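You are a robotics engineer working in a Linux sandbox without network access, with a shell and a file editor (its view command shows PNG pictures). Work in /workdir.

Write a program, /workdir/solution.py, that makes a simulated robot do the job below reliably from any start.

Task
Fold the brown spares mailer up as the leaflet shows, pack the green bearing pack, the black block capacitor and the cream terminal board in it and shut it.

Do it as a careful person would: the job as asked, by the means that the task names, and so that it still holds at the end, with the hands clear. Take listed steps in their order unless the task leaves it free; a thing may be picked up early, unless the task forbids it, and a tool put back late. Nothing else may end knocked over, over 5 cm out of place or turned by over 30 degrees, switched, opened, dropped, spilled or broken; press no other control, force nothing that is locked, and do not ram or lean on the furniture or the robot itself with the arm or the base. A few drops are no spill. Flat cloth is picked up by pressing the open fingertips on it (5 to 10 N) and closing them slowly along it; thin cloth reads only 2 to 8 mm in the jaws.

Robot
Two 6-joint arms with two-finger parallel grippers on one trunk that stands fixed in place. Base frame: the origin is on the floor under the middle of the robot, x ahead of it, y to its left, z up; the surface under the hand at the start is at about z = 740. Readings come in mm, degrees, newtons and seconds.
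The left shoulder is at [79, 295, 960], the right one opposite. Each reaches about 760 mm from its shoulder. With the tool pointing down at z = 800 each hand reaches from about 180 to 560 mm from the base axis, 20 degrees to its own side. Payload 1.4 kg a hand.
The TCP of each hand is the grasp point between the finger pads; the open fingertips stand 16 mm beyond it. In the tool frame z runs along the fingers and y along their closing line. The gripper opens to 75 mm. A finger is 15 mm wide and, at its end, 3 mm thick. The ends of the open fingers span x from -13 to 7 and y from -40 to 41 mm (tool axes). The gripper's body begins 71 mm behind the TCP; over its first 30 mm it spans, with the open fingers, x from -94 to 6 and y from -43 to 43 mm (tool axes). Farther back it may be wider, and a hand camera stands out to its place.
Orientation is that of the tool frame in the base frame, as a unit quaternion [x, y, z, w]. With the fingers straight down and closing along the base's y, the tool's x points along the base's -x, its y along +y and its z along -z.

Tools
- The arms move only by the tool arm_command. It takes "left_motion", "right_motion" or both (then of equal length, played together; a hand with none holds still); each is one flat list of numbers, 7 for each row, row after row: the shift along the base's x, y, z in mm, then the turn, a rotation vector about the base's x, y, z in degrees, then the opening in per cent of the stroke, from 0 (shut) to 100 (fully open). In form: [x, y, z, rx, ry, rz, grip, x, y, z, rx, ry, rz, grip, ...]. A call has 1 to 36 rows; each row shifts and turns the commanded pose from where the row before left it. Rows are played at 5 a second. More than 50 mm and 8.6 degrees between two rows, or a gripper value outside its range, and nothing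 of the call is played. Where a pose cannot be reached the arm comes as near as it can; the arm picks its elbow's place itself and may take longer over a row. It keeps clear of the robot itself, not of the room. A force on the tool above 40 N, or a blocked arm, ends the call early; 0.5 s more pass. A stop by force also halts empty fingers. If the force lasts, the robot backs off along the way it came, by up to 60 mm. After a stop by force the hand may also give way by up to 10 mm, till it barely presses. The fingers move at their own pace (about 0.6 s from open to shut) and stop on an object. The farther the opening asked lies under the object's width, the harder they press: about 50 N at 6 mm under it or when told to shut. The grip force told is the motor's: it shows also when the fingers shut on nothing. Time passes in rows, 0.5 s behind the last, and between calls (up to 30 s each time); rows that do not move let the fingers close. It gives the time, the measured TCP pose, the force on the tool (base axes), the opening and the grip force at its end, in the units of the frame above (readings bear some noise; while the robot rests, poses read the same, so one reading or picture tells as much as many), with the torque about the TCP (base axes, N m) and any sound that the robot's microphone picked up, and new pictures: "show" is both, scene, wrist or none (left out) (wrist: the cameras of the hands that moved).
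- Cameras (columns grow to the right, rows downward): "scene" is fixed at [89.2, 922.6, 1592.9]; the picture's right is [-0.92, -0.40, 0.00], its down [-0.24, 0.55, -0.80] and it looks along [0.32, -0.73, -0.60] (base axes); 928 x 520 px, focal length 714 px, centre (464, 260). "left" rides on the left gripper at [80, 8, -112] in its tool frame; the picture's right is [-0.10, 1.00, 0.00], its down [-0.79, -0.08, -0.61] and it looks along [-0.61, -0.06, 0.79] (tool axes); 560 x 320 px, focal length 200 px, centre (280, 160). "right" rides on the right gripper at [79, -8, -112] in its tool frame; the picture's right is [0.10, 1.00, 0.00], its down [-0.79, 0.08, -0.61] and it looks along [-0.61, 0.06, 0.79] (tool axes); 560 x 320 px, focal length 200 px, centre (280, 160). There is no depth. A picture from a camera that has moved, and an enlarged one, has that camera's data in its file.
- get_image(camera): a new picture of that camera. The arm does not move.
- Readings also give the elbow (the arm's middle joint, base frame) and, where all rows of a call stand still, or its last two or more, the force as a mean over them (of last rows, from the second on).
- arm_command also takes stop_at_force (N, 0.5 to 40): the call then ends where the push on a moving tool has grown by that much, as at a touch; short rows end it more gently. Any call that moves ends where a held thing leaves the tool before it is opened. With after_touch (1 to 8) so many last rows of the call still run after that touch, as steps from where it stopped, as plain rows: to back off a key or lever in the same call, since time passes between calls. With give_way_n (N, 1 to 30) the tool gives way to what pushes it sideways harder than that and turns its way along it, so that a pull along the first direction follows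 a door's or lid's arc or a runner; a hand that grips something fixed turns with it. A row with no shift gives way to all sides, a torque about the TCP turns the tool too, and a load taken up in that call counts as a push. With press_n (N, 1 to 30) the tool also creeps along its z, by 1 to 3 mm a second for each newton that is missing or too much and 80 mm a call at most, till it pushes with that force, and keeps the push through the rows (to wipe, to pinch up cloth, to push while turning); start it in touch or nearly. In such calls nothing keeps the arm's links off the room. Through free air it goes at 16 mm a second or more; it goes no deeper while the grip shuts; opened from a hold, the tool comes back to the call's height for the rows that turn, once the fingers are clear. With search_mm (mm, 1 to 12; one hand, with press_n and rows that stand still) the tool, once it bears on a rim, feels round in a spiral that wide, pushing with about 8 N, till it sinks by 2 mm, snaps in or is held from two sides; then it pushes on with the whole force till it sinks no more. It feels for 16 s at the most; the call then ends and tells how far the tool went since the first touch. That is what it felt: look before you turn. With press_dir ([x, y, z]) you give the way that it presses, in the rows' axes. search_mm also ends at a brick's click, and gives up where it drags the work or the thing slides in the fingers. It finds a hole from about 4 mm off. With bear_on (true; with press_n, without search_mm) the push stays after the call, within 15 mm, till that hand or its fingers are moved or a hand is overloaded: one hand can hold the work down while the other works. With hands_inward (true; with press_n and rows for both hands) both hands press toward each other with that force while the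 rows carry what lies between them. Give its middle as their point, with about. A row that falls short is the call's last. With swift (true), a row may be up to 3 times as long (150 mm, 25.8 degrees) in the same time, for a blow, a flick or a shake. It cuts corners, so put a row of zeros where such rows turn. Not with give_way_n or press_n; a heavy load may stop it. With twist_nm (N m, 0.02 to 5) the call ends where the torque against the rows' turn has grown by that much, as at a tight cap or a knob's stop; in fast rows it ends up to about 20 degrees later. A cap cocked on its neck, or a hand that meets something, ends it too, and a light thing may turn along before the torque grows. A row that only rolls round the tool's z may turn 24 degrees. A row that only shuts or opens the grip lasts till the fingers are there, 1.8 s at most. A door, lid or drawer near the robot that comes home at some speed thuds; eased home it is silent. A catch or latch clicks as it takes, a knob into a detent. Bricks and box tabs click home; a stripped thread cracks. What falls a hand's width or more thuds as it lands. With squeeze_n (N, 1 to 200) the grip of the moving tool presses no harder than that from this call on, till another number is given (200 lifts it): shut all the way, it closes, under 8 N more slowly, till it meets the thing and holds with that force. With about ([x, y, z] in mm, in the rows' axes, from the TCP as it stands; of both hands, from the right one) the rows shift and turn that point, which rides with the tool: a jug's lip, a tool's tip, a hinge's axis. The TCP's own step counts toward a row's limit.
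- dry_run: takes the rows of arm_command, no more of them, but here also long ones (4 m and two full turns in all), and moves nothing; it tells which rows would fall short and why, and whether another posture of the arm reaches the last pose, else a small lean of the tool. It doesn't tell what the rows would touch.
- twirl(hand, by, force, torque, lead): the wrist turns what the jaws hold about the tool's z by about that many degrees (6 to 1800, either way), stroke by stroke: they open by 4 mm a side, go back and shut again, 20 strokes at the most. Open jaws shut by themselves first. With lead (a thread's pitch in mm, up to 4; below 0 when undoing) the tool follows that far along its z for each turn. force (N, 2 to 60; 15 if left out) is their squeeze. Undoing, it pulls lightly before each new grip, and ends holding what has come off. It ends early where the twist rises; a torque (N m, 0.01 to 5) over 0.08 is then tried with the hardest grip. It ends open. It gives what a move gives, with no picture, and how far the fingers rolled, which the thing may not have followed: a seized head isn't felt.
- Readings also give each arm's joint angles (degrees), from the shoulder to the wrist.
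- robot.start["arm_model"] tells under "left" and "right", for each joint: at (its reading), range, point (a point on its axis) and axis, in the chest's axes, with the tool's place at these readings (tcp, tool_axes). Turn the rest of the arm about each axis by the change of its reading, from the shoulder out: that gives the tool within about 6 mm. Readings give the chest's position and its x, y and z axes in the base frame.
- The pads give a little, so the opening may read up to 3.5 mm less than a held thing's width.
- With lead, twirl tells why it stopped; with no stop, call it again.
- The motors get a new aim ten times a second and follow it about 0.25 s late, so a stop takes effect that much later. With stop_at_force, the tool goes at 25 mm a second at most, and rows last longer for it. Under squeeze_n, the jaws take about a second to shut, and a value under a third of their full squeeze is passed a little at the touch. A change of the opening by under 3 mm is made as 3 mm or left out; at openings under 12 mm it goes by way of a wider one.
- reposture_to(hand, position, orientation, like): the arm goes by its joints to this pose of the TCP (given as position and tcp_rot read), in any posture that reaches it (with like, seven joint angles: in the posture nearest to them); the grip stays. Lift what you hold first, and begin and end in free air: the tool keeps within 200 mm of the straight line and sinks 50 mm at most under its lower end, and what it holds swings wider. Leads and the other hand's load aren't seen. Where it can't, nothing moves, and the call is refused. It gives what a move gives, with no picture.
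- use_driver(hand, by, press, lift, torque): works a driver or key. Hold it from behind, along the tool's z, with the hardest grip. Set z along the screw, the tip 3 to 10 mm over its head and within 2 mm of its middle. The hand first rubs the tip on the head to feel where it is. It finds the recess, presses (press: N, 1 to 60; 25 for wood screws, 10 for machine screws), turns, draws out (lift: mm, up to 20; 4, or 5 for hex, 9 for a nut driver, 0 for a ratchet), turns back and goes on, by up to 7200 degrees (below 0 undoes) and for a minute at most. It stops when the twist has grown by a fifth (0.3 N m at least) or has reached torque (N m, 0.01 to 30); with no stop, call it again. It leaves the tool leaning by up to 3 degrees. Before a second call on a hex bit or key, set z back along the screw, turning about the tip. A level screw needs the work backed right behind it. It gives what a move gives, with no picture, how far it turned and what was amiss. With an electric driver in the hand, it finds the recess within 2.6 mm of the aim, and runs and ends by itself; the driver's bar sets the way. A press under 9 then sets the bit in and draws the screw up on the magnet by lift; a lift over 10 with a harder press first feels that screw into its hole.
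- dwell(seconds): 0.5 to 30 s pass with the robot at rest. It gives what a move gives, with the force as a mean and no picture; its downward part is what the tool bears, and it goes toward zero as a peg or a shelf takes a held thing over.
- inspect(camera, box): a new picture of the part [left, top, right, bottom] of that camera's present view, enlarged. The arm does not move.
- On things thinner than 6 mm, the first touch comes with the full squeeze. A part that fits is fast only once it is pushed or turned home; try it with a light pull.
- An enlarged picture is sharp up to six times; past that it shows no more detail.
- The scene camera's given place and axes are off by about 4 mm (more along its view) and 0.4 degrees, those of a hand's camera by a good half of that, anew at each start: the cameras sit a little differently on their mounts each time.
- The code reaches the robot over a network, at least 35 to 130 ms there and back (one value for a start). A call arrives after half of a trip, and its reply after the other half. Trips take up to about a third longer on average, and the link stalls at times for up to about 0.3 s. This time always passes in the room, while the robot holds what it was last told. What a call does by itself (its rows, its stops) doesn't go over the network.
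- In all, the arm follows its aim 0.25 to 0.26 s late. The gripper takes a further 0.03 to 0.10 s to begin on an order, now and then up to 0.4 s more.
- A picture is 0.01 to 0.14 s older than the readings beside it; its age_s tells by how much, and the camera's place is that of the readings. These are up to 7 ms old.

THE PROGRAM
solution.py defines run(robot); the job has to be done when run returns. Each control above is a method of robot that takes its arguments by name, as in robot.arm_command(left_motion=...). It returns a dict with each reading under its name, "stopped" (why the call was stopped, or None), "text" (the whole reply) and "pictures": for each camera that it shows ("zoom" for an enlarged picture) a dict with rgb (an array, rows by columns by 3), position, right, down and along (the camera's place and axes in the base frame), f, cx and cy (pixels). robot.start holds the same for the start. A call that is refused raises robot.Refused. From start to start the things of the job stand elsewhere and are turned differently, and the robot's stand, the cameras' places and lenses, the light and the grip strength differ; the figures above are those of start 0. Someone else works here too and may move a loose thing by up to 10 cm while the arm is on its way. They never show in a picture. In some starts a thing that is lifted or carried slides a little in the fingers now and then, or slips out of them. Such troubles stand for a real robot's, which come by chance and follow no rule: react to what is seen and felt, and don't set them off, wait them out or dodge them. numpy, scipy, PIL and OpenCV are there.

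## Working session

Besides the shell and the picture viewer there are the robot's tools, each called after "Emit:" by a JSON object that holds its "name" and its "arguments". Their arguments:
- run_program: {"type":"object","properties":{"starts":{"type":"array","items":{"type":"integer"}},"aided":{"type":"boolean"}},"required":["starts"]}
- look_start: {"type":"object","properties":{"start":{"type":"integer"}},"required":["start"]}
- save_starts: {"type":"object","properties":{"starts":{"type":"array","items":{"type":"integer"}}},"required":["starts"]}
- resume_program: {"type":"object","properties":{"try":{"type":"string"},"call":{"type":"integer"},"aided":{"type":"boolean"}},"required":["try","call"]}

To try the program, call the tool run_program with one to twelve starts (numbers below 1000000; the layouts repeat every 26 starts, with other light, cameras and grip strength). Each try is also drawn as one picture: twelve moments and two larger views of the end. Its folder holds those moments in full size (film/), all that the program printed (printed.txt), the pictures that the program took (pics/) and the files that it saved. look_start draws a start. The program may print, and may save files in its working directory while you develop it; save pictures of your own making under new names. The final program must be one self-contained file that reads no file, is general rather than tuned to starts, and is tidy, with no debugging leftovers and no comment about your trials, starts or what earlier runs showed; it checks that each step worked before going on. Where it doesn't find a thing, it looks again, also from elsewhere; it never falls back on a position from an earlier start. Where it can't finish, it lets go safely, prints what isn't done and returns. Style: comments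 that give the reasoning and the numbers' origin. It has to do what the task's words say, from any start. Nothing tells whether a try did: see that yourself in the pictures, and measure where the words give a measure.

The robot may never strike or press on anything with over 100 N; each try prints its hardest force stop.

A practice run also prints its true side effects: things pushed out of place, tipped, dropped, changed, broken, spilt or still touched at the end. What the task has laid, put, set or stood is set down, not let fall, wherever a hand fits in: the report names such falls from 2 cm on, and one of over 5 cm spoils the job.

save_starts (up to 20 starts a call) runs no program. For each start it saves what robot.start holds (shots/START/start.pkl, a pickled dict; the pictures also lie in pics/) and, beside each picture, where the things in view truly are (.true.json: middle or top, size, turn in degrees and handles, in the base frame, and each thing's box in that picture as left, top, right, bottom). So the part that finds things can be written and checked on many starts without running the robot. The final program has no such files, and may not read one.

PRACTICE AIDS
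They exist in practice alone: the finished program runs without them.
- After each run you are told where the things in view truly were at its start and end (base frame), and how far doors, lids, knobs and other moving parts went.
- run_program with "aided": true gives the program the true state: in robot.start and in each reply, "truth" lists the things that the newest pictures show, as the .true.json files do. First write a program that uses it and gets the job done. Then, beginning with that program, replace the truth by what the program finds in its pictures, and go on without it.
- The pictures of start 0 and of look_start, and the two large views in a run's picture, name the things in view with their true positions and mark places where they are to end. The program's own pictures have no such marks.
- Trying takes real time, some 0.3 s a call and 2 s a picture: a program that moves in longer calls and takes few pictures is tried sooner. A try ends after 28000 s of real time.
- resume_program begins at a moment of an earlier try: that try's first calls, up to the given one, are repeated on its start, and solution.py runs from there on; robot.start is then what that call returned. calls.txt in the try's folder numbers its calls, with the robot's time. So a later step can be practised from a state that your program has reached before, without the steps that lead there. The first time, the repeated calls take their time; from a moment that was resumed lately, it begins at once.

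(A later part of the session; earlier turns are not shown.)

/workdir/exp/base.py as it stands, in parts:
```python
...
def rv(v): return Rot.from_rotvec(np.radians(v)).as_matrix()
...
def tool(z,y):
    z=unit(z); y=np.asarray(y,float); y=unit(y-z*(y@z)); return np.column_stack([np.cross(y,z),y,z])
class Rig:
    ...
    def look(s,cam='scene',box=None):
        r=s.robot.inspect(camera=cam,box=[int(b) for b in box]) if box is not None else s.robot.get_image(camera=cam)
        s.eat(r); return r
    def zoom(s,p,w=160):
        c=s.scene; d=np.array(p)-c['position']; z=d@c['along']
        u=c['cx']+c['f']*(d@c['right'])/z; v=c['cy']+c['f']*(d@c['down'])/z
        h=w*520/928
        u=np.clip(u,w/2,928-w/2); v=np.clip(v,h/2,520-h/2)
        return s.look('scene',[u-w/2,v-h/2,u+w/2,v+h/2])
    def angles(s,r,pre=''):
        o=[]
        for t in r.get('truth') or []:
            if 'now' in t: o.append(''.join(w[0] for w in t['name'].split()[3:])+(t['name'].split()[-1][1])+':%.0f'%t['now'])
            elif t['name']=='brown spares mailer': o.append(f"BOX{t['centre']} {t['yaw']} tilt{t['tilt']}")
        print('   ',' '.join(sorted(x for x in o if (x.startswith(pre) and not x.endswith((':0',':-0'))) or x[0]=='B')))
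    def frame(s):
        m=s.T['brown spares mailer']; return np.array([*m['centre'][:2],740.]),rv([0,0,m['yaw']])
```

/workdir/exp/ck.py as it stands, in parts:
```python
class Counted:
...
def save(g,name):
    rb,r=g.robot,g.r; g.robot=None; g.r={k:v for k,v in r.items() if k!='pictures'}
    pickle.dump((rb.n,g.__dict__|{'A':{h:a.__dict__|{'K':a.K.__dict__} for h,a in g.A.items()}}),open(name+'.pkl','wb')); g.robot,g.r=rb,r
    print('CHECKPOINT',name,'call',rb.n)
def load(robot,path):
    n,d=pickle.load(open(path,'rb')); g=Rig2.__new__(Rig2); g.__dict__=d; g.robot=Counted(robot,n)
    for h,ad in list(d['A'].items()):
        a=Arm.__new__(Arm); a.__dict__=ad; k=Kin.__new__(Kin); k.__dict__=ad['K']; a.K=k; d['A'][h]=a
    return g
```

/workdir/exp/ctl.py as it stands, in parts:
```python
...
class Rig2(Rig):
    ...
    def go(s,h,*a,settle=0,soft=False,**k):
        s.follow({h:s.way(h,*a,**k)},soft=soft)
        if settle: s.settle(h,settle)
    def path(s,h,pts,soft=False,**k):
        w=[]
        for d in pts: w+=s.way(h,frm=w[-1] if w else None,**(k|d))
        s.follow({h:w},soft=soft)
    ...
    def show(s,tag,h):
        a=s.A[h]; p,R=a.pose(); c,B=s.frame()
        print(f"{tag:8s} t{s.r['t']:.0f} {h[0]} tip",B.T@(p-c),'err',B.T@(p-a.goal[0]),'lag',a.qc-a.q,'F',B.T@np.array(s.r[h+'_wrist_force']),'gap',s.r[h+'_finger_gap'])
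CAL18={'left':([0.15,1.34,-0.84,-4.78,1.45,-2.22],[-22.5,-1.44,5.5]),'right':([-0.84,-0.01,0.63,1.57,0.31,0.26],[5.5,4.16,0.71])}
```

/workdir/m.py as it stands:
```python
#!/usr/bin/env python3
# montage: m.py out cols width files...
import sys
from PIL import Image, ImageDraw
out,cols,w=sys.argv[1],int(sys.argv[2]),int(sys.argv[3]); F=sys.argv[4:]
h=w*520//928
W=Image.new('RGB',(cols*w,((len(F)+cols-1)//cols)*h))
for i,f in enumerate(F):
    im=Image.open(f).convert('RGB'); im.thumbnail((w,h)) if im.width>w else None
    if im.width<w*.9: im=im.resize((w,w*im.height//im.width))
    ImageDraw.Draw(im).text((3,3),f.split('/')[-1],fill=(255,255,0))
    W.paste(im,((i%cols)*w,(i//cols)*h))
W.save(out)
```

```bash
cd /workdir; cat exp/base.py exp/kin.py exp/ctl.py exp/ck.py exp/e5.py
```

```text
import numpy as np, time, os, pickle, json
from scipy.spatial.transform import Rotation as Rot
np.set_printoptions(precision=1,suppress=True,linewidth=200)
def rv(v): return Rot.from_rotvec(np.radians(v)).as_matrix()
def unit(v):
    v=np.asarray(v,float); return v/np.linalg.norm(v)
def tool(z,y):
    z=unit(z); y=np.asarray(y,float); y=unit(y-z*(y@z)); return np.column_stack([np.cross(y,z),y,z])
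class Rig:
    def __init__(s,robot):
        s.robot=robot; s.r=robot.start; s.cmd={}; s.grip={}
        for h in ('left','right'):
            s.cmd[h]=s.pose(h); s.grip[h]=min(100,s.r[h+'_finger_gap']/.75)
        s.T={}; s.eat(s.r); s.log=[]
    def eat(s,r):
        for t in r.get('truth') or []:
            s.T[t['name'].replace('brown spares mailer ','')]=t
    def pose(s,h): return np.array(s.r[h+'_position']),Rot.from_quat(s.r[h+'_tcp_rot']).as_matrix()
    def line(s,a,b,speed,g0,g1,turn=40):
        (p0,R0),(p1,R1)=a,b
        w=Rot.from_matrix(R1@R0.T).as_rotvec(degrees=True)
        n=int(max(1,np.ceil(np.linalg.norm(p1-p0)/(speed/5)),np.ceil(np.linalg.norm(w)/(turn/5))))
        return [(p0+(p1-p0)*k/n,rv(w*k/n)@R0,g1) for k in range(1,n+1)]
    def play(s,paths,**kw):
        n=max(len(v) for v in paths.values())
        for i in range(0,n,36):
            a={}
            for h,P in paths.items():
                rows=[]
                for k in range(i,min(n,i+36)):
                    p,R,g=P[min(k,len(P)-1)]
                    rows+=[*(p-s.cmd[h][0]),*Rot.from_matrix(R@s.cmd[h][1].T).as_rotvec(degrees=True),g]
                    s.cmd[h]=(p,R); s.grip[h]=g
                a[h+'_motion']=[float(x) for x in rows]
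            s.r=s.robot.arm_command(**a,**kw); s.eat(s.r)
            for l in s.r['text'].split('\n'):
                if ':' not in l or 'reach' in l or 'stop' in l or 'sound' in l or 'heard' in l: print('  !!',l)
            if s.r['stopped']: print('  STOP',s.r['stopped']); break
    def go(s,h,p=None,R=None,g=None,speed=150,d=None,**kw):
        p=s.cmd[h][0] if p is None else np.array(p,float)
        if d is not None: p=p+d
        R=s.cmd[h][1] if R is None else R
        s.play({h:s.line(s.cmd[h],(p,R),speed,s.grip[h],s.grip[h] if g is None else g)},**kw)
    def show(s,tag,h):
        p,R=s.pose(h)
        print(f"{tag:10s} t{s.r['t']:.0f} {h[0]} p",p,'cmd-p',s.cmd[h][0]-p,'dR',Rot.from_matrix(s.cmd[h][1]@R.T).as_rotvec(degrees=True),'F',np.array(s.r[h+'_wrist_force']),'gap',s.r[h+'_finger_gap'])
    def look(s,cam='scene',box=None):
        r=s.robot.inspect(camera=cam,box=[int(b) for b in box]) if box is not None else s.robot.get_image(camera=cam)
        s.eat(r); return r
    def zoom(s,p,w=160):
        c=s.scene; d=np.array(p)-c['position']; z=d@c['along']
        u=c['cx']+c['f']*(d@c['right'])/z; v=c['cy']+c['f']*(d@c['down'])/z
        h=w*520/928
        u=np.clip(u,w/2,928-w/2); v=np.clip(v,h/2,520-h/2)
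        return s.look('scene',[u-w/2,v-h/2,u+w/2,v+h/2])
    def angles(s,r,pre=''):
        o=[]
        for t in r.get('truth') or []:
            if 'now' in t: o.append(''.join(w[0] for w in t['name'].split()[3:])+(t['name'].split()[-1][1])+':%.0f'%t['now'])
            elif t['name']=='brown spares mailer': o.append(f"BOX{t['centre']} {t['yaw']} tilt{t['tilt']}")
        print('   ',' '.join(sorted(x for x in o if (x.startswith(pre) and not x.endswith((':0',':-0'))) or x[0]=='B')))
    def frame(s):
        m=s.T['brown spares mailer']; return np.array([*m['centre'][:2],740.]),rv([0,0,m['yaw']])
USED=[0,1,3,4,5,6]
def axrot(a,t):
    c,s=np.cos(t),np.sin(t); x,y,z=a; k=1-c
    return np.array([[c+x*x*k,x*y*k-z*s,x*z*k+y*s],[y*x*k+z*s,c+y*y*k,y*z*k-x*s],[z*x*k-y*s,z*y*k+x*s,c+z*z*k]])
def logR(R):
    return Rot.from_matrix(R).as_rotvec()
class Kin:
    def __init__(s,start,h):
        m=start['arm_model'][h]; o=np.array([0,0,960.])
        s.q0=np.array(m['at'])[USED]; s.lim=np.array(m['range'])[USED]
        s.pt=np.array(m['point'])[USED]+o; s.ax=np.array([unit(m['axis'][i]) for i in USED])
        s.p0=np.array(m['tcp'])+o; u,_,v=np.linalg.svd(np.array(m['tool_axes']).T); s.R0=u@v
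    def fk(s,q,full=False):
        R=np.eye(3); t=np.zeros(3); P=[];A=[]
        for i in range(6):
            P.append(R@s.pt[i]+t); A.append(R@s.ax[i])
            Q=axrot(s.ax[i],np.radians(q[i]-s.q0[i])); t=t+R@(s.pt[i]-Q@s.pt[i]); R=R@Q
        p=R@s.p0+t; R=R@s.R0
        if not full: return p,R
        P=np.array(P);A=np.array(A)
        return p,R,np.vstack([np.cross(A,p-P).T,A.T]),P,A
    def ik(s,p,R,q,n=40):
        q=np.array(q,float)
        for _ in range(n):
            p1,R1,J,_,_=s.fk(q,True); e=np.r_[p-p1,200*logR(R@R1.T)]
            if np.linalg.norm(e)<.02: break
            J=J*np.array([1,1,1,200,200,200])[:,None]
            d=np.degrees(np.linalg.solve(J.T@J+4*np.eye(6),J.T@e))
            q=np.clip(q+d*min(1,20/np.abs(d).max()),s.lim[:,0],s.lim[:,1])
        return q,np.linalg.norm(e)
KP=np.array([80,80,80,10,10,10.])
TIP=np.array([0,0,16.])
class Arm:
    def __init__(s,start,h,off,base):
        s.h=h; s.K=Kin(start,h); s.off=np.array(off,float); s.base=np.array(base,float)
        s.q=np.array(start[h+'_joint angles'])[USED]; s.qc=s.K.ik(np.array(start[h+'_position']),Rot.from_quat(start[h+'_tcp_rot']).as_matrix(),s.q)[0]
        s.q=s.qc.copy(); s.qd=s.q.copy(); s.grip=100.; s.dirn=np.zeros(6); s.F=np.zeros(3)
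        s.fr=np.array([[-.3,-1.6,-.7,-1.,-.75,-.7],[.3,1.1,.8,.7,.75,.7]])
    def read(s,r):
        q=np.array(r[s.h+'_joint angles'])[USED]; p,R,J,_,_=s.K.fk(q,True)
        A=np.vstack([np.eye(6)/.04,J[:3]*np.pi/180/.1]); s.q=q+np.linalg.lstsq(A,np.r_[np.zeros(6),(r[s.h+'_position']-p)/.1],rcond=None)[0]
    def pose(s,q=None):
        p,R=s.K.fk((s.q if q is None else q)+s.off); return p+s.base+R@TIP,R
    def ik(s,p,R,q):
        q,e=s.K.ik(p-s.base-R@TIP,R,q+s.off); return q-s.off,e
    def push(s,q,F):
        p,R,J,_,_=s.K.fk(q+s.off,True)
        return np.degrees((J[:3].T@F+J[3:].T@np.cross(R@TIP,F))/1000/KP)
    def plan(s,way,soft=False):
        # way: list of (tip,R,grip,F)
        out=[]; qd=s.qd.copy(); prev=qd; held=s.q.copy(); dirn=s.dirn.copy()
        for p,R,g,F in way:
            qd,e=s.ik(p,R,qd)
            if e>.5: print('  IK fail',s.h,p,round(e,1),qd)
            d=qd-held; mv=np.abs(d)>np.where(np.sign(d)==dirn,0,.15)
            dirn=np.where(mv,np.sign(d),dirn); held=np.where(mv,qd,held)
            ff=np.where(dirn>0,s.fr[1],np.where(dirn<0,s.fr[0],0))
            if soft:
                v=(qd-prev)*np.array([450,450,350,245,185,45.]); v=v/max(1e-6,np.abs(v).max())*(np.abs(v).max()>3)
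                ff=s.fr.mean(0)+(s.fr[1]-s.fr[0])/2*np.tanh(3*v); held=qd; prev=qd
            out.append((np.clip(held+ff+s.push(qd,F),s.K.lim[:,0]+.5,s.K.lim[:,1]-.5),g))
        s.qd=qd; s.dirn=dirn; s.F=np.array(way[-1][3],float); s.goal=way[-1][:2]
        return out
class Rig2(Rig):
    def __init__(s,robot,cal,start=None):
        start=start or robot.start
        s.robot=robot; s.r=robot.start; s.T={}; s.eat(s.r); s.scene=start['pictures']['scene']
        s.A={h:Arm(start,h,*cal[h]) for h in ('left','right')}
        for a in s.A.values(): a.goal=a.pose()
    def send(s,plans,**kw):
        n=max(len(v) for v in plans.values())
        for i in range(0,n,36):
            arg={}
            for h,P in plans.items():
                a=s.A[h]; rows=[]; p0,R0=a.K.fk(a.qc)
                for k in range(i,min(n,i+36)):
                    a.qc,a.grip=P[min(k,len(P)-1)]; p,R=a.K.fk(a.qc)
                    rows+=[*(p-p0),*np.degrees(logR(R@R0.T)),a.grip]; p0,R0=p,R
                arg[h+'_motion']=[float(x) for x in rows]
            s.r=s.robot.arm_command(**arg,**kw); s.eat(s.r)
            for a in s.A.values(): a.read(s.r)
            for l in s.r['text'].split('\n'):
                if ':' not in l or 'reach' in l or 'stop' in l or 'sound' in l or 'heard' in l: print('  !!',l)
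            if s.r['stopped']: print('  STOP',s.r['stopped']); break
    def way(s,h,p=None,R=None,g=None,F=(0,0,0),speed=100,d=None,turn=22,frm=None):
        a=s.A[h]; p0,R0,g0,F0=frm or (*a.goal,a.grip,a.F)
        p=p0 if p is None else np.array(p,float); R=R0 if R is None else R; g=g0 if g is None else g
        if d is not None: p=p+d
        w=np.degrees(logR(R@R0.T)); F=np.array(F,float)
        n=int(max(1,np.ceil(np.linalg.norm(p-p0)/(speed/5)),np.ceil(np.linalg.norm(w)/(turn/5)),np.ceil(np.linalg.norm(F-F0)/2)))
        return [(p0+(p-p0)*k/n,rv(w*k/n)@R0,g,F0+(F-F0)*k/n) for k in range(1,n+1)]
    def follow(s,ways,wait=1,soft=False,**kw):
        P={h:s.A[h].plan(w,soft) for h,w in ways.items()}
        s.send({h:v+v[-1:]*wait for h,v in P.items()},**kw)
    def go(s,h,*a,settle=0,soft=False,**k):
        s.follow({h:s.way(h,*a,**k)},soft=soft)
        if settle: s.settle(h,settle)
    def path(s,h,pts,soft=False,**k):
        w=[]
        for d in pts: w+=s.way(h,frm=w[-1] if w else None,**(k|d))
        s.follow({h:w},soft=soft)
    def settle(s,h,tol=1.5,n=5):
        a=s.A[h]; log=[]
        for i in range(n+1):
            e=a.goal[0]-a.pose()[0]; log.append(np.linalg.norm(e))
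            if log[-1]<tol or i==n: break
            d=a.qd-a.q
            lag=a.qc-a.q-a.push(a.qd,a.F)
            for j in range(6):
                if a.dirn[j]!=0 and i==0:
                    k=int(a.dirn[j]>0); a.fr[k,j]+=.4*(np.clip(lag[j]*a.dirn[j],.1,2.8)*a.dirn[j]-a.fr[k,j])
            p,R,J,_,_=a.K.fk(a.q+a.off,True); Jt=(J[:3]+np.cross(J[3:].T,R@TIP).T)*np.pi/180
            sd=np.array([1,.25,.5,1,1,.3]); Js=Jt*sd
            step=.5*d; step+=sd*np.linalg.solve(Js.T@Js+.05*np.eye(6),Js.T@(e-Jt@step))
            mv=np.abs(step*np.linalg.norm(Jt,axis=0))>.35
            same=np.sign(step)==np.sign(lag)
            f=np.where(step>0,a.fr[1],a.fr[0]); f=np.where(same&(np.abs(lag)>np.abs(f)*.8),lag,f*.85)
            qc=np.where(mv,a.q+step+f+a.push(a.qd,a.F),a.qc); a.dirn=np.where(mv,np.sign(step),a.dirn)
            s.send({h:[(qc,a.grip)]})
        s.slog=np.array(log); return log
    def show(s,tag,h):
        a=s.A[h]; p,R=a.pose(); c,B=s.frame()
        print(f"{tag:8s} t{s.r['t']:.0f} {h[0]} tip",B.T@(p-c),'err',B.T@(p-a.goal[0]),'lag',a.qc-a.q,'F',B.T@np.array(s.r[h+'_wrist_force']),'gap',s.r[h+'_finger_gap'])
CAL18={'left':([0.15,1.34,-0.84,-4.78,1.45,-2.22],[-22.5,-1.44,5.5]),'right':([-0.84,-0.01,0.63,1.57,0.31,0.26],[5.5,4.16,0.71])}
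class Counted:
    def __init__(s,robot,n=0): s.robot=robot; s.n=n; s.start=robot.start; s.Refused=robot.Refused
    def __getattr__(s,k):
        f=getattr(s.robot,k)
        def call(**kw): s.n+=1; return f(**kw)
        return call
def save(g,name):
    rb,r=g.robot,g.r; g.robot=None; g.r={k:v for k,v in r.items() if k!='pictures'}
    pickle.dump((rb.n,g.__dict__|{'A':{h:a.__dict__|{'K':a.K.__dict__} for h,a in g.A.items()}}),open(name+'.pkl','wb')); g.robot,g.r=rb,r
    print('CHECKPOINT',name,'call',rb.n)
def load(robot,path):
    n,d=pickle.load(open(path,'rb')); g=Rig2.__new__(Rig2); g.__dict__=d; g.robot=Counted(robot,n)
    for h,ad in list(d['A'].items()):
        a=Arm.__new__(Arm); a.__dict__=ad; k=Kin.__new__(Kin); k.__dict__=ad['K']; a.K=k; d['A'][h]=a
    return g
def run(robot):
    g=Rig2(Counted(robot),CAL18)
    c,B=g.frame(); W=lambda x,y,z: c+B@[x,y,z]
    ex,ey,ez=B.T
    RL=tool(-ez+0.6*ex+0.3*ey,-ex+0.7*ey)
    g.go('left',W(-60,0,150),RL,0)
    g.go('left',W(-40,0,15),speed=80); g.go('left',W(-40,0,3),F=(0,0,-12),speed=30)
    save(g,'hold')
    def L(): g.angles(g.zoom(W(140,0,50),250),'r')
    for tilt,f,gr in ((0,8,0),(20,8,0),(40,8,0),(30,5,0),(40,7,40)):
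        print('VARIANT',tilt,f,gr)
        RR=tool(-ez-np.tan(np.radians(tilt))*ex,-ex); o=RR[:,1]*gr*.375
        g.go('right',W(240,0,60),RR,gr)
        g.go('right',W(220,0,12)+o,speed=60)
        g.go('right',W(218,0,-2)+o,F=-2*ez,speed=20); g.show('touch','right')
        g.path('right',[dict(p=W(208,0,-2)+o,F=-2*ex-2*ez),dict(p=W(210,0,-1)+o,F=-f*ex-1.5*ez)],speed=20,soft=True); g.show('slide','right')
        for pts in (((210,10),(206,30)),((200,45),(193,57))):
            g.path('right',[dict(p=W(x,0,z)+o,F=-f*B@unit([x-95,0,z*.6])) for x,z in pts],speed=25,soft=True); g.show('lift','right');L()
        g.path('right',[dict(p=W(x,0,z)+o,F=-f*.5*B@unit([x-95,0,z*.6])) for x,z in ((206,30),(210,10))]+[dict(p=W(240,0,10)+o)],speed=40); L()
```

```bash
cd /workdir; ls runs/011_start18 runs/011_start18/film runs/011_start18/pics | head -60; cat runs/011_start18/calls.txt | head -8; ls pics tmp
```

```text
runs/011_start18:
calls.txt
film
film.png
hold.pkl
pics
printed.txt
solution.py

runs/011_start18/film:
00_0s.png
01_6s.png
02_21s.png
03_29s.png
04_35s.png
05_47s.png
06_53s.png
07_66s.png
08_73s.png
09_79s.png
10_91s.png
11_91s.png

runs/011_start18/pics:
000_left.json
000_left.png
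000_right.json
000_right.png
000_scene.json
000_scene.png
012_zoom.json
012_zoom.png
014_zoom.json
014_zoom.png
017_zoom.json
017_zoom.png
024_zoom.json
024_zoom.png
027_zoom.json
027_zoom.png
029_zoom.json
029_zoom.png
037_zoom.json
037_zoom.png
039_zoom.json
039_zoom.png
042_zoom.json
042_zoom.png
049_zoom.json
049_zoom.png
052_zoom.json
052_zoom.png
054_zoom.json
054_zoom.png
062_zoom.json
062_zoom.png
064_zoom.json
064_zoom.png
067_zoom.json
067_zoom.png
1 6.3 s arm_command
2 9.0 s arm_command
3 11.0 s arm_command
4 15.3 s arm_command
5 17.1 s arm_command
6 18.8 s arm_command
7 21.0 s arm_command
8 23.5 s arm_command
pics:

tmp:
O18.pkl
a1.py
a2.py
a3.py
a4.py
a5.py
a6.py
geo.py
leaf.png
m.png
rect.png
rect.py
sc0.png
sc18.png
sc9.png
```

View /workdir/start0/pics/000_scene.png

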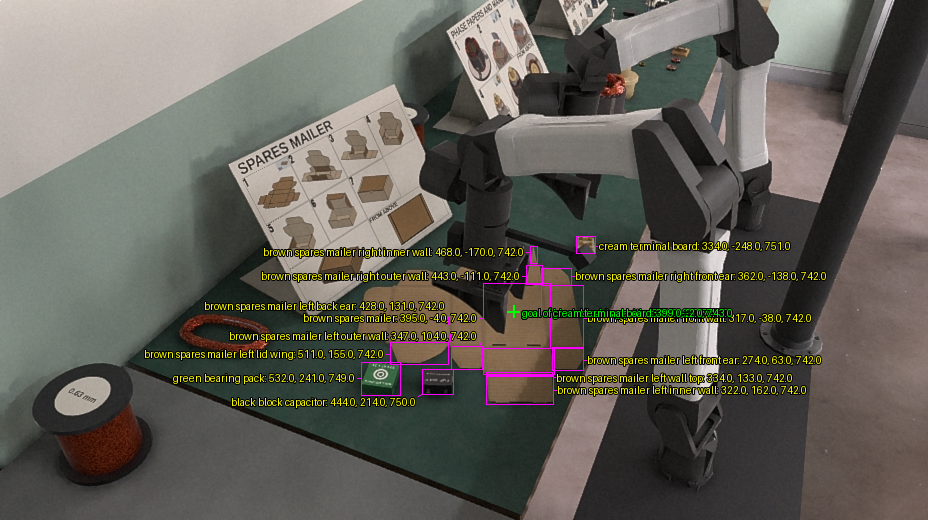

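```bash
cd /workdir; ./m.py tmp/m.png 2 800 runs/011_start18/film/03_29s.png runs/011_start18/film/07_66s.png runs/011_start18/pics/014_zoom.png runs/011_start18/pics/039_zoom.png
```

```text
(no output)
```

View /workdir/tmp/m.png

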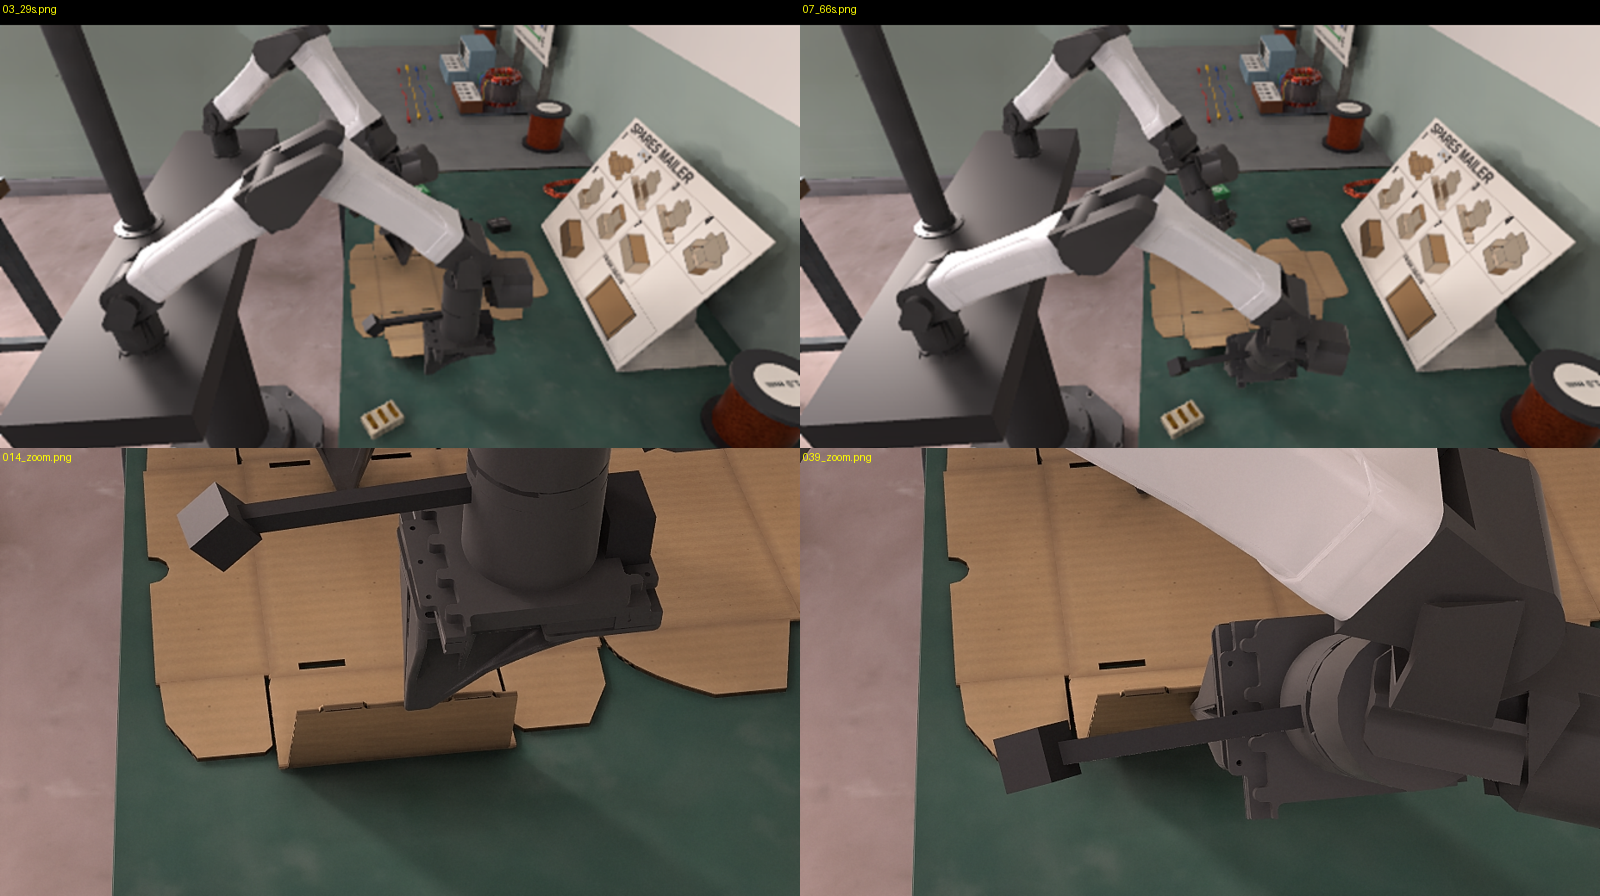

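```bash
cd /workdir; cat > exp/e6.py <<'E'
def run(robot):
    g=Rig2(Counted(robot),CAL18)
    c,B=g.frame(); W=lambda x,y,z: c+B@[x,y,z]
    ex,ey,ez=B.T
    RL=tool(-ez+0.7*ex+0.1*ey,-ex+0.7*ey)
    g.go('left',W(-80,30,150),RL,0)
    g.go('left',W(-60,30,15),speed=80); g.go('left',W(-60,30,3),F=(0,0,-12),speed=30)
    save(g,'hold')
    def L(tag):
        print(tag,'t',g.r['t'],end=' '); g.angles(g.look('right'))
    RR=tool(-ez+0.1*ey-.3*ex,-ey)
    if RR[:,0]@ex<0: RR=RR@rv([0,0,180])
    X=55
    g.go('right',W(X,-130,80),RR,0)
    g.go('right',W(X,-124,12),speed=60)
    g.go('right',W(X,-123,-2),F=-2*ez,speed=20); g.show('touch','right')
    g.path('right',[dict(p=W(X,-113,-2),F=2*ey-2*ez),dict(p=W(X,-114,-1),F=5*ey-1.5*ez)],speed=20,soft=True); g.show('slide','right')
    def arc(a,r): return W(X,-56.5-r*np.cos(np.radians(a)),r*np.sin(np.radians(a)))
    def rad(a): return ey*np.cos(np.radians(a))-ez*np.sin(np.radians(a))
    g.path('right',[dict(p=arc(a,58),F=5*rad(a)) for a in (10,20,30)],speed=25,soft=True); g.show('lift','right');L('30')
    g.path('right',[dict(p=arc(a,r),F=f*rad(a)) for a,r,f in ((40,56,3),(50,50,0),(60,45,0))],speed=25,soft=True); g.show('lift','right');L('60')
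    g.go('right',W(X,-125,30)); L('rel')
    for A in (80,100,120,140):
        g.path('right',[dict(p=arc(a,42)) for a in range(40,A+1,10)],speed=60); g.show('push','right'); L('at %d'%A)
        g.path('right',[dict(p=arc(a,42)) for a in range(A-10,39,-10)]+[dict(p=W(X,-120,30))],speed=80); L('rel')
    g.robot.dwell(seconds=20); L('wait')
    g.zoom(W(0,0,30),300)
E
cat exp/base.py exp/kin.py exp/ctl.py exp/ck.py exp/e6.py > solution.py
```

```text
(no output)
```

Emit:
{"name": "run_program", "arguments": {"starts": [18], "aided": true}}

```text
start 18: the program ran to its end; ended at 73 s after 32 calls; force stops 0; side effects: sp box is still touched; picture: runs/012_start18/film.png
truly, at the start (base frame, mm): brown spares mailer middle [469.0, -72.0, 741.0], turned -87.0 degrees; green bearing pack middle [523.0, 262.0, 749.0], turned -70.0 degrees; brown spares mailer inside top [473.0, -72.0, 743.0], turned -87.0 degrees; black block capacitor middle [696.0, 104.0, 750.0], turned 13.0 degrees; cream terminal board middle [407.0, -386.0, 751.0], turned -152.0 degrees; brown spares mailer right front ear middle [391.0, -186.0, 741.0], turned to -0.0 degrees (shut 90.0, open 0.0); brown spares mailer front wall middle [384.0, -76.0, 741.0], turned to 0.0 degrees (shut 90.0, open 0.0); brown spares mailer right outer wall middle [475.0, -189.0, 741.0], turned to -0.0 degrees (shut 90.0, open 0.0); brown spares mailer left front ear middle [380.0, 33.0, 741.0], turned to -0.0 degrees (shut 90.0, open 0.0); brown spares mailer right wall top middle [477.0, -222.0, 741.0], turned to 0.0 degrees (shut 90.0, open 0.0); brown spares mailer right inner wall middle [478.0, -254.0, 741.0], turned to 0.0 degrees (shut 90.0, open 0.0); brown spares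 mailer left outer wall middle [463.0, 45.0, 741.0], turned to -0.0 degrees (shut 90.0, open 0.0); brown spares mailer right back ear middle [559.0, -178.0, 741.0], turned to 0.0 degrees (shut 90.0, open 0.0); brown spares mailer back wall middle [555.0, -68.0, 741.0], turned to -0.0 degrees (shut 90.0, open 0.0); brown spares mailer left wall top middle [462.0, 78.0, 741.0], turned to 0.0 degrees (shut 90.0, open 0.0); brown spares mailer left inner wall middle [460.0, 109.0, 741.0], turned to 0.0 degrees (shut 90.0, open 0.0)
truly, at the end (base frame, mm): brown spares mailer middle [473.0, -74.0, 741.0], turned -85.0 degrees; green bearing pack middle [523.0, 262.0, 749.0], turned -70.0 degrees; brown spares mailer inside top [477.0, -74.0, 743.0], turned -85.0 degrees; black block capacitor middle [696.0, 104.0, 750.0], turned 13.0 degrees; cream terminal board middle [407.0, -386.0, 751.0], turned -152.0 degrees; brown spares mailer left outer wall middle [462.0, 43.0, 742.0], turned to 0.0 degrees (shut 90.0, open 0.0); brown spares mailer left back ear middle [547.0, 43.0, 742.0], turned to 0.0 degrees (shut 90.0, open 0.0); brown spares mailer front wall middle [388.0, -82.0, 742.0], turned to 0.0 degrees (shut 90.0, open 0.0); brown spares mailer left wall top middle [459.0, 75.0, 742.0], turned to -0.0 degrees (shut 90.0, open 0.0); brown spares mailer right front ear middle [400.0, -191.0, 742.0], turned to 0.0 degrees (shut 90.0, open 0.0); brown spares mailer back wall middle [559.0, -66.0, 741.0], turned to 0.0 degrees (shut 90.0, open 0.0); brown spares mailer left inner wall middle [457.0, 107.0, 742.0], turned to -0.0 degrees (shut 90.0, open 0.0); brown spares mailer left front ear middle [379.0, 28.0, 742.0], turned to 0.0 degrees (shut 90.0, open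 0.0); brown spares mailer left lid wing middle [634.0, 39.0, 742.0], turned to 0.0 degrees (shut 90.0, open 0.0); brown spares mailer right outer wall middle [484.0, -191.0, 742.0], turned to 0.0 degrees (shut 90.0, open 0.0); brown spares mailer lid middle [642.0, -58.0, 742.0], turned to -0.0 degrees (shut 90.0, open 0.0)
truly, parts that move: brown spares mailer right front ear turns from 90 (shut) to 0 (open) degrees: -0 at the start, -0 to -0 on the way, 0 at the end; brown spares mailer front wall turns from 90 (shut) to 0 (open) degrees: 0 at the start, 0 to 0 on the way, 0 at the end; brown spares mailer right outer wall turns from 90 (shut) to 0 (open) degrees: -0 at the start, -0 to 0.1 on the way, 0 at the end; brown spares mailer left front ear turns from 90 (shut) to 0 (open) degrees: -0 at the start, -0 to -0 on the way, 0 at the end; brown spares mailer right wall top turns from 90 (shut) to 0 (open) degrees: 0 at the start, 0 to 0 on the way, -0 at the end; brown spares mailer right inner wall turns from 90 (shut) to 0 (open) degrees: 0 at the start, 0 to 0 on the way, -0 at the end; brown spares mailer left outer wall turns from 90 (shut) to 0 (open) degrees: -0 at the start, -0 to -0 on the way, 0 at the end; brown spares mailer right back ear turns from 90 (shut) to 0 (open) degrees: 0 at the start, 0 to 0 on the way, 0 at the end
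CHECKPOINT hold call 3
touch    t20 r tip [  59.3 -126.3    1.1] err [ 4.3 -3.3  3.1] lag [-0.   2.4  1.  -2.2  0.7  0.5] F [ 0.1 -1.7 11.7] gap 0.0
slide    t22 r tip [  54.6 -115.8    4. ] err [2.8 1.1 5. ] lag [-0.4 -1.  -0.5 -7.1  1.4 -1.3] F [ 1.4 -3.4  1.5] gap 0.0
lift     t24 r tip [ 45.  -81.3  38. ] err [-3.9 31.1  9. ] lag [-0.2 -1.2 -0.9  0.8  0.2 -0.4] F [-1.2  0.  -3.9] gap 0.0
30 t 24.3     BOX[473.0, -74.0, 741.0] -85.0 tilt0
lift     t27 r tip [ 50.7 -84.7  38.6] err [ 0.8  0.  -0.4] lag [-0.3  1.  -0.7  0.6 -0.6 -0.7] F [ 0.8 -6.4  1.5] gap 0.0
60 t 26.9     BOX[473.0, -74.0, 741.0] -85.0 tilt0
rel t 28.5     BOX[473.0, -74.0, 741.0] -85.0 tilt0
push     t31 r tip [ 50.1 -69.6  41.4] err [-0.3 -0.1 -0. ] lag [-0.2  1.  -0.5  0.4 -0.4 -0.5] F [ 1.  -6.4  1.4] gap 0.0
at 80 t 31.1     BOX[473.0, -74.0, 741.0] -85.0 tilt0
rel t 33.2     BOX[473.0, -74.0, 741.0] -85.0 tilt0
push     t36 r tip [ 50.6 -55.7  41. ] err [-0.3 -0.8 -0.3] lag [-0.3  1.1 -0.7  0.6 -0.6 -0.6] F [ 0.8 -7.1  0.3] gap 0.0
at 100 t 36.0     BOX[473.0, -74.0, 741.0] -85.0 tilt0
rel t 38.6     BOX[473.0, -74.0, 741.0] -85.0 tilt0
push     t42 r tip [ 51.9 -41.9  36.1] err [ 0.5 -0.7 -0.2] lag [-0.2  1.2 -0.9  0.7 -0.6 -0.5] F [ 1.1 -8.2  0.7] gap 0.0
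at 120 t 41.8     BOX[473.0, -74.0, 741.0] -85.0 tilt0
rel t 44.8     BOX[473.0, -74.0, 741.0] -85.0 tilt0
push     t48 r tip [ 50.6 -29.7  27. ] err [-1.2  0.3  0.1] lag [-0.3  0.9 -0.4 -1.3 -0.5 -0.5] F [ 1.2 -7.6  2.1] gap 0.0
at 140 t 48.4     BOX[473.0, -74.0, 741.0] -85.0 tilt0
rel t 51.8     BOX[473.0, -74.0, 741.0] -85.0 tilt0
wait t 51.8     BOX[473.0, -74.0, 741.0] -85.0 tilt0
```

```bash
cd /workdir; cat > exp/e6.py <<'E'
def run(robot):
    g=load(robot,'/workdir/runs/012_start18/hold.pkl')
    c,B=g.frame(); W=lambda x,y,z: c+B@[x,y,z]
    ex,ey,ez=B.T
    def L(tag):
        print(tag,'t',g.r['t'],end=' '); r=g.look('right'); g.angles(r); return g.T['front wall']['now']
    def arc(a,r): return W(X,-56.5-r*np.cos(np.radians(a)),r*np.sin(np.radians(a)))
    def rad(a): return ey*np.cos(np.radians(a))-ez*np.sin(np.radians(a))
    X=35
    for ty,tx,f in ((.15,-.15,7),(.3,0,9),(0,-.3,9)):
        RR=tool(-ez+ty*ey+tx*ex,-ey)
        if RR[:,0]@ex<0: RR=RR@rv([0,0,180])
        g.go('right',W(X,-130,60),RR,0)
        g.go('right',W(X,-122,12),speed=60)
        g.go('right',W(X,-121,0),F=-4*ez,speed=20); g.show('touch','right')
        g.A['right'].fr*=0
        g.path('right',[dict(p=W(X,-116,0),F=-9*ez),dict(p=W(X,-116,0),F=f*ey-9*ez)],speed=20); g.show('load','right')
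        for d in (6,3,0):
            g.path('right',[dict(p=W(X,-116,0),F=f*ey-d*ez)],speed=20); g.show('ease','right')
        g.A['right'].fr=g.A['left'].fr.copy()
        g.path('right',[dict(p=arc(a,59),F=f*rad(a)) for a in (5,10,20,30)],speed=25,soft=True); g.show('lift','right')
        if L('30')>10: break
        g.go('right',W(X,-130,60))
    else: return
    g.path('right',[dict(p=arc(a,r),F=f*rad(a)) for a,r,f in ((40,56,3),(50,50,0),(60,45,0))],speed=25,soft=True); g.show('lift','right');L('60')
    g.go('right',W(X,-125,30)); L('rel')
    for A in (80,100,120,140):
        g.path('right',[dict(p=arc(a,42)) for a in range(40,A+1,10)],speed=60); g.show('push','right'); L('at %d'%A)
        g.path('right',[dict(p=arc(a,42)) for a in range(A-10,39,-10)]+[dict(p=W(X,-120,30))],speed=80); L('rel')
    g.r=g.robot.dwell(seconds=20); L('wait')
    g.zoom(W(0,0,30),300)
E
cat exp/base.py exp/kin.py exp/ctl.py exp/ck.py exp/e6.py > solution.py
```

```text
(no output)
```

Emit:
{"name": "resume_program", "arguments": {"try": "012_start18", "call": 3, "aided": true}}

```text
start 18: the program ran to its end; ended at 63 s after 30 calls; force stops 0; side effects: sp box is still touched; picture: runs/013_start18/film.png
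truly, at the start (base frame, mm): brown spares mailer middle [469.0, -72.0, 741.0], turned -87.0 degrees; green bearing pack middle [523.0, 262.0, 749.0], turned -70.0 degrees; brown spares mailer inside top [473.0, -72.0, 743.0], turned -87.0 degrees; black block capacitor middle [696.0, 104.0, 750.0], turned 13.0 degrees; cream terminal board middle [407.0, -386.0, 751.0], turned -152.0 degrees; brown spares mailer right front ear middle [391.0, -186.0, 741.0], turned to -0.0 degrees (shut 90.0, open 0.0); brown spares mailer front wall middle [384.0, -76.0, 741.0], turned to 0.0 degrees (shut 90.0, open 0.0); brown spares mailer right outer wall middle [475.0, -189.0, 741.0], turned to -0.0 degrees (shut 90.0, open 0.0); brown spares mailer left front ear middle [380.0, 33.0, 741.0], turned to -0.0 degrees (shut 90.0, open 0.0); brown spares mailer right wall top middle [477.0, -222.0, 741.0], turned to 0.0 degrees (shut 90.0, open 0.0); brown spares mailer right inner wall middle [478.0, -254.0, 741.0], turned to 0.0 degrees (shut 90.0, open 0.0); brown spares mailer left outer wall middle [463.0, 45.0, 741.0], turned to -0.0 degrees (shut 90.0, open 0.0); brown spares mailer right back ear middle [559.0, -178.0, 741.0], turned to 0.0 degrees (shut 90.0, open 0.0); brown spares mailer back wall middle [555.0, -68.0, 741.0], turned to -0.0 degrees (shut 90.0, open 0.0); brown spares mailer left wall top middle [462.0, 78.0, 741.0], turned to 0.0 degrees (shut 90.0, open 0.0); brown spares mailer left inner wall middle [460.0, 109.0, 741.0], turned to 0.0 degrees (shut 90.0, open 0.0)
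truly, at the end (base frame, mm): brown spares mailer middle [482.0, -77.0, 741.0], turned -80.0 degrees; green bearing pack middle [523.0, 262.0, 749.0], turned -70.0 degrees; brown spares mailer inside top [486.0, -76.0, 743.0], turned -80.0 degrees; black block capacitor middle [696.0, 104.0, 750.0], turned 13.0 degrees; cream terminal board middle [407.0, -386.0, 751.0], turned -152.0 degrees; brown spares mailer left outer wall middle [461.0, 39.0, 741.0], turned to 0.0 degrees (shut 90.0, open 0.0); brown spares mailer left back ear middle [546.0, 47.0, 742.0], turned to 0.1 degrees (shut 90.0, open 0.0); brown spares mailer left wall top middle [456.0, 71.0, 742.0], turned to -0.0 degrees (shut 90.0, open 0.0); brown spares mailer back wall middle [567.0, -61.0, 741.0], turned to 0.0 degrees (shut 90.0, open 0.0); brown spares mailer front wall middle [399.0, -92.0, 742.0], turned to 0.1 degrees (shut 90.0, open 0.0); brown spares mailer left inner wall middle [450.0, 102.0, 742.0], turned to -0.0 degrees (shut 90.0, open 0.0); brown spares mailer left front ear middle [380.0, 16.0, 742.0], turned to 0.1 degrees (shut 90.0, open 0.0); brown spares mailer right front ear middle [419.0, -200.0, 742.0], turned to 0.1 degrees (shut 90.0, open 0.0); brown spares mailer left lid wing middle [632.0, 51.0, 742.0], turned to 0.0 degrees (shut 90.0, open 0.0); brown spares mailer lid middle [649.0, -46.0, 742.0], turned to -0.0 degrees (shut 90.0, open 0.0); brown spares mailer right outer wall middle [503.0, -192.0, 742.0], turned to 0.0 degrees (shut 90.0, open 0.0)
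truly, parts that move: brown spares mailer right front ear turns from 90 (shut) to 0 (open) degrees: -0 at the start, -0 to 0.1 on the way, 0.1 at the end; brown spares mailer front wall turns from 90 (shut) to 0 (open) degrees: 0 at the start, 0 to 0.3 on the way, 0.1 at the end; brown spares mailer right outer wall turns from 90 (shut) to 0 (open) degrees: -0 at the start, -0 to 0.1 on the way, 0 at the end; brown spares mailer left front ear turns from 90 (shut) to 0 (open) degrees: -0 at the start, -0 to 0.1 on the way, 0.1 at the end; brown spares mailer right wall top turns from 90 (shut) to 0 (open) degrees: 0 at the start, 0 to 0 on the way, -0 at the end; brown spares mailer right inner wall turns from 90 (shut) to 0 (open) degrees: 0 at the start, 0 to 0 on the way, 0 at the end; brown spares mailer left outer wall turns from 90 (shut) to 0 (open) degrees: -0 at the start, -0 to 0.1 on the way, 0 at the end; brown spares mailer right back ear turns from 90 (shut) to 0 (open) degrees: 0 at the start, 0 to 0 on the way, -0 at the end
touch    t20 r tip [  36.9 -126.7    1. ] err [ 1.9 -5.7  1. ] lag [-0.4  2.4  1.2 -1.8 -1.   0.5] F [-1.9 -0.3 11.4] gap 0.0
load     t22 r tip [  38.9 -124.     1.5] err [ 3.9 -8.   1.5] lag [-1.2  1.9 -1.2 -8.6  2.3 -2.1] F [  2.8 -12.1  12.2] gap 0.0
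ease     t23 r tip [  37.1 -116.5    2. ] err [2.2 0.5 2. ] lag [-0.8  0.9 -1.3 -7.7  2.4 -1.8] F [  2.  -10.7   6.6] gap 0.0
ease     t24 r tip [  37.1 -116.1    2.4] err [2.1 0.9 2.4] lag [-0.9  0.3 -1.6 -8.2  2.8 -1.9] F [ 1.8 -8.2  4.6] gap 0.0
ease     t26 r tip [  37.3 -115.7    2.9] err [2.4 1.3 2.9] lag [-0.8 -0.4 -2.  -8.8  3.3 -2. ] F [ 2.3 -8.1  2.2] gap 0.0
lift     t28 r tip [ 21.5 -73.3  41. ] err [-7.4 39.2 11.5] lag [-0.3 -1.4 -0.7  0.5 -0.3 -0.3] F [ 0.1 -1.  -4.3] gap 0.0
30 t 28.5     BOX[473.0, -74.0, 741.0] -85.0 tilt0
touch    t35 r tip [  28.4 -132.3    0.7] err [-0.  -6.4  0.7] lag [-0.4  2.6 -0.5 -1.7 -1.2  0.5] F [ 2.2 -6.8 10.4] gap 0.0
load     t38 r tip [  29.2 -125.5    1.9] err [ 0.6 -4.6  1.9] lag [-1.3  1.7 -1.6 -8.9  2.2 -1.5] F [  1.2 -12.7  10.6] gap 0.0
ease     t39 r tip [  26.7 -115.5    2.5] err [-1.9  5.4  2.5] lag [-0.9  0.7 -1.7 -7.2  2.7 -1.5] F [  2.7 -11.5   6.6] gap 0.0
ease     t40 r tip [  25.1 -115.3    3.9] err [-1.3  7.1  3.9] lag [-0.9  0.2 -2.1 -7.5  3.4 -1.7] F [ 1.7 -8.5  2.8] gap 0.0
ease     t41 r tip [  6.9 -75.   23.3] err [-12.6  51.9  23.3] lag [-0.2 -0.5 -0.4 -1.   0.8 -0.5] F [-0.  -0.3 -1.5] gap 0.0
lift     t44 r tip [ 12.2 -78.5  43.7] err [-8.1 40.1 14.2] lag [-0.3 -1.3 -1.   0.8 -0.6 -0.4] F [-0.1 -0.3 -4.9] gap 0.0
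30 t 44.2     BOX[478.0, -76.0, 741.0] -82.0 tilt0
touch    t52 r tip [  21.  -133.7    1.4] err [ 1.9 -1.7  1.4] lag [-0.3  2.4  1.2 -1.3  0.7 -0.4] F [-0.3 -0.6  9.9] gap 0.0
load     t54 r tip [  22.8 -129.9    1.9] err [ 3.2 -2.9  1.9] lag [ -1.2   1.5  -1.9 -11.6   4.2  -2.2] F [  0.5 -13.   10.7] gap 0.0
ease     t55 r tip [  20.9 -116.1    2.6] err [ 4.1 14.1  2.6] lag [-0.7  0.6 -1.9 -9.   2.8 -1.7] F [  1.8 -10.3   5.7] gap 0.0
ease     t57 r tip [  18.3 -115.6    3.1] err [ 3.9 15.9  3.1] lag [-0.7 -0.1 -2.3 -8.9  2.6 -1.6] F [ 0.5 -9.5  3.7] gap 0.0
ease     t58 r tip [  18.3 -115.2    3.5] err [ 3.9 16.4  3.5] lag [-0.7 -0.7 -2.7 -9.2  2.4 -1.6] F [  0.4 -10.4   0.9] gap 0.0
lift     t61 r tip [ 15.3 -64.2  42.2] err [ 0.9 58.8 12.7] lag [-0.  -1.2 -1.1  0.8  0.1 -0.4] F [-2.2 -1.2 -4.2] gap 0.0
30 t 60.7     BOX[482.0, -77.0, 741.0] -80.0 tilt0
```

```bash
cd /workdir; cat > exp/e7.py <<'E'
def run(robot):
    g=Rig2(Counted(robot),CAL18)
    c,B=g.frame(); W=lambda x,y,z: c+B@[x,y,z]
    ex,ey,ez=B.T
    def L(tag,h='left'):
        print(tag,'t',g.r['t'],end=' '); r=g.look(h); g.angles(r)
    RL=tool(-ez+0.45*ex+0.2*ey,ex*.5+ey)
    RL=tool(-ez+0.45*ex+0.2*ey,np.cross(ez,0.45*ex+0.2*ey))
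    if RL[:,1]@[0,1,0]<0: RL=RL@rv([0,0,180])
    g.go('left',W(0,40,150),RL,100)
    g.go('left',W(0,40,15),speed=80); g.go('left',W(0,40,3),F=(0,0,-8),speed=30); g.show('press','left'); L('p')
    for k in range(3):
        g.go('left',d=-25*ey,F=(0,0,-8),speed=40); g.show('drag','left'); L('d')
    R0=g.A['left'].goal[1]
    g.go('left',R=rv([0,0,15])@R0,F=(0,0,-8)); g.show('turn','left'); L('d')
    g.go('left',R=R0,F=(0,0,-8)); g.show('turn','left'); L('d')
    g.go('left',d=40*ez); L('up')
    save(g,'drag')
    g.zoom(W(0,-80,0),300)
E
cat exp/base.py exp/kin.py exp/ctl.py exp/ck.py exp/e7.py > solution.py
```

```text
(no output)
```

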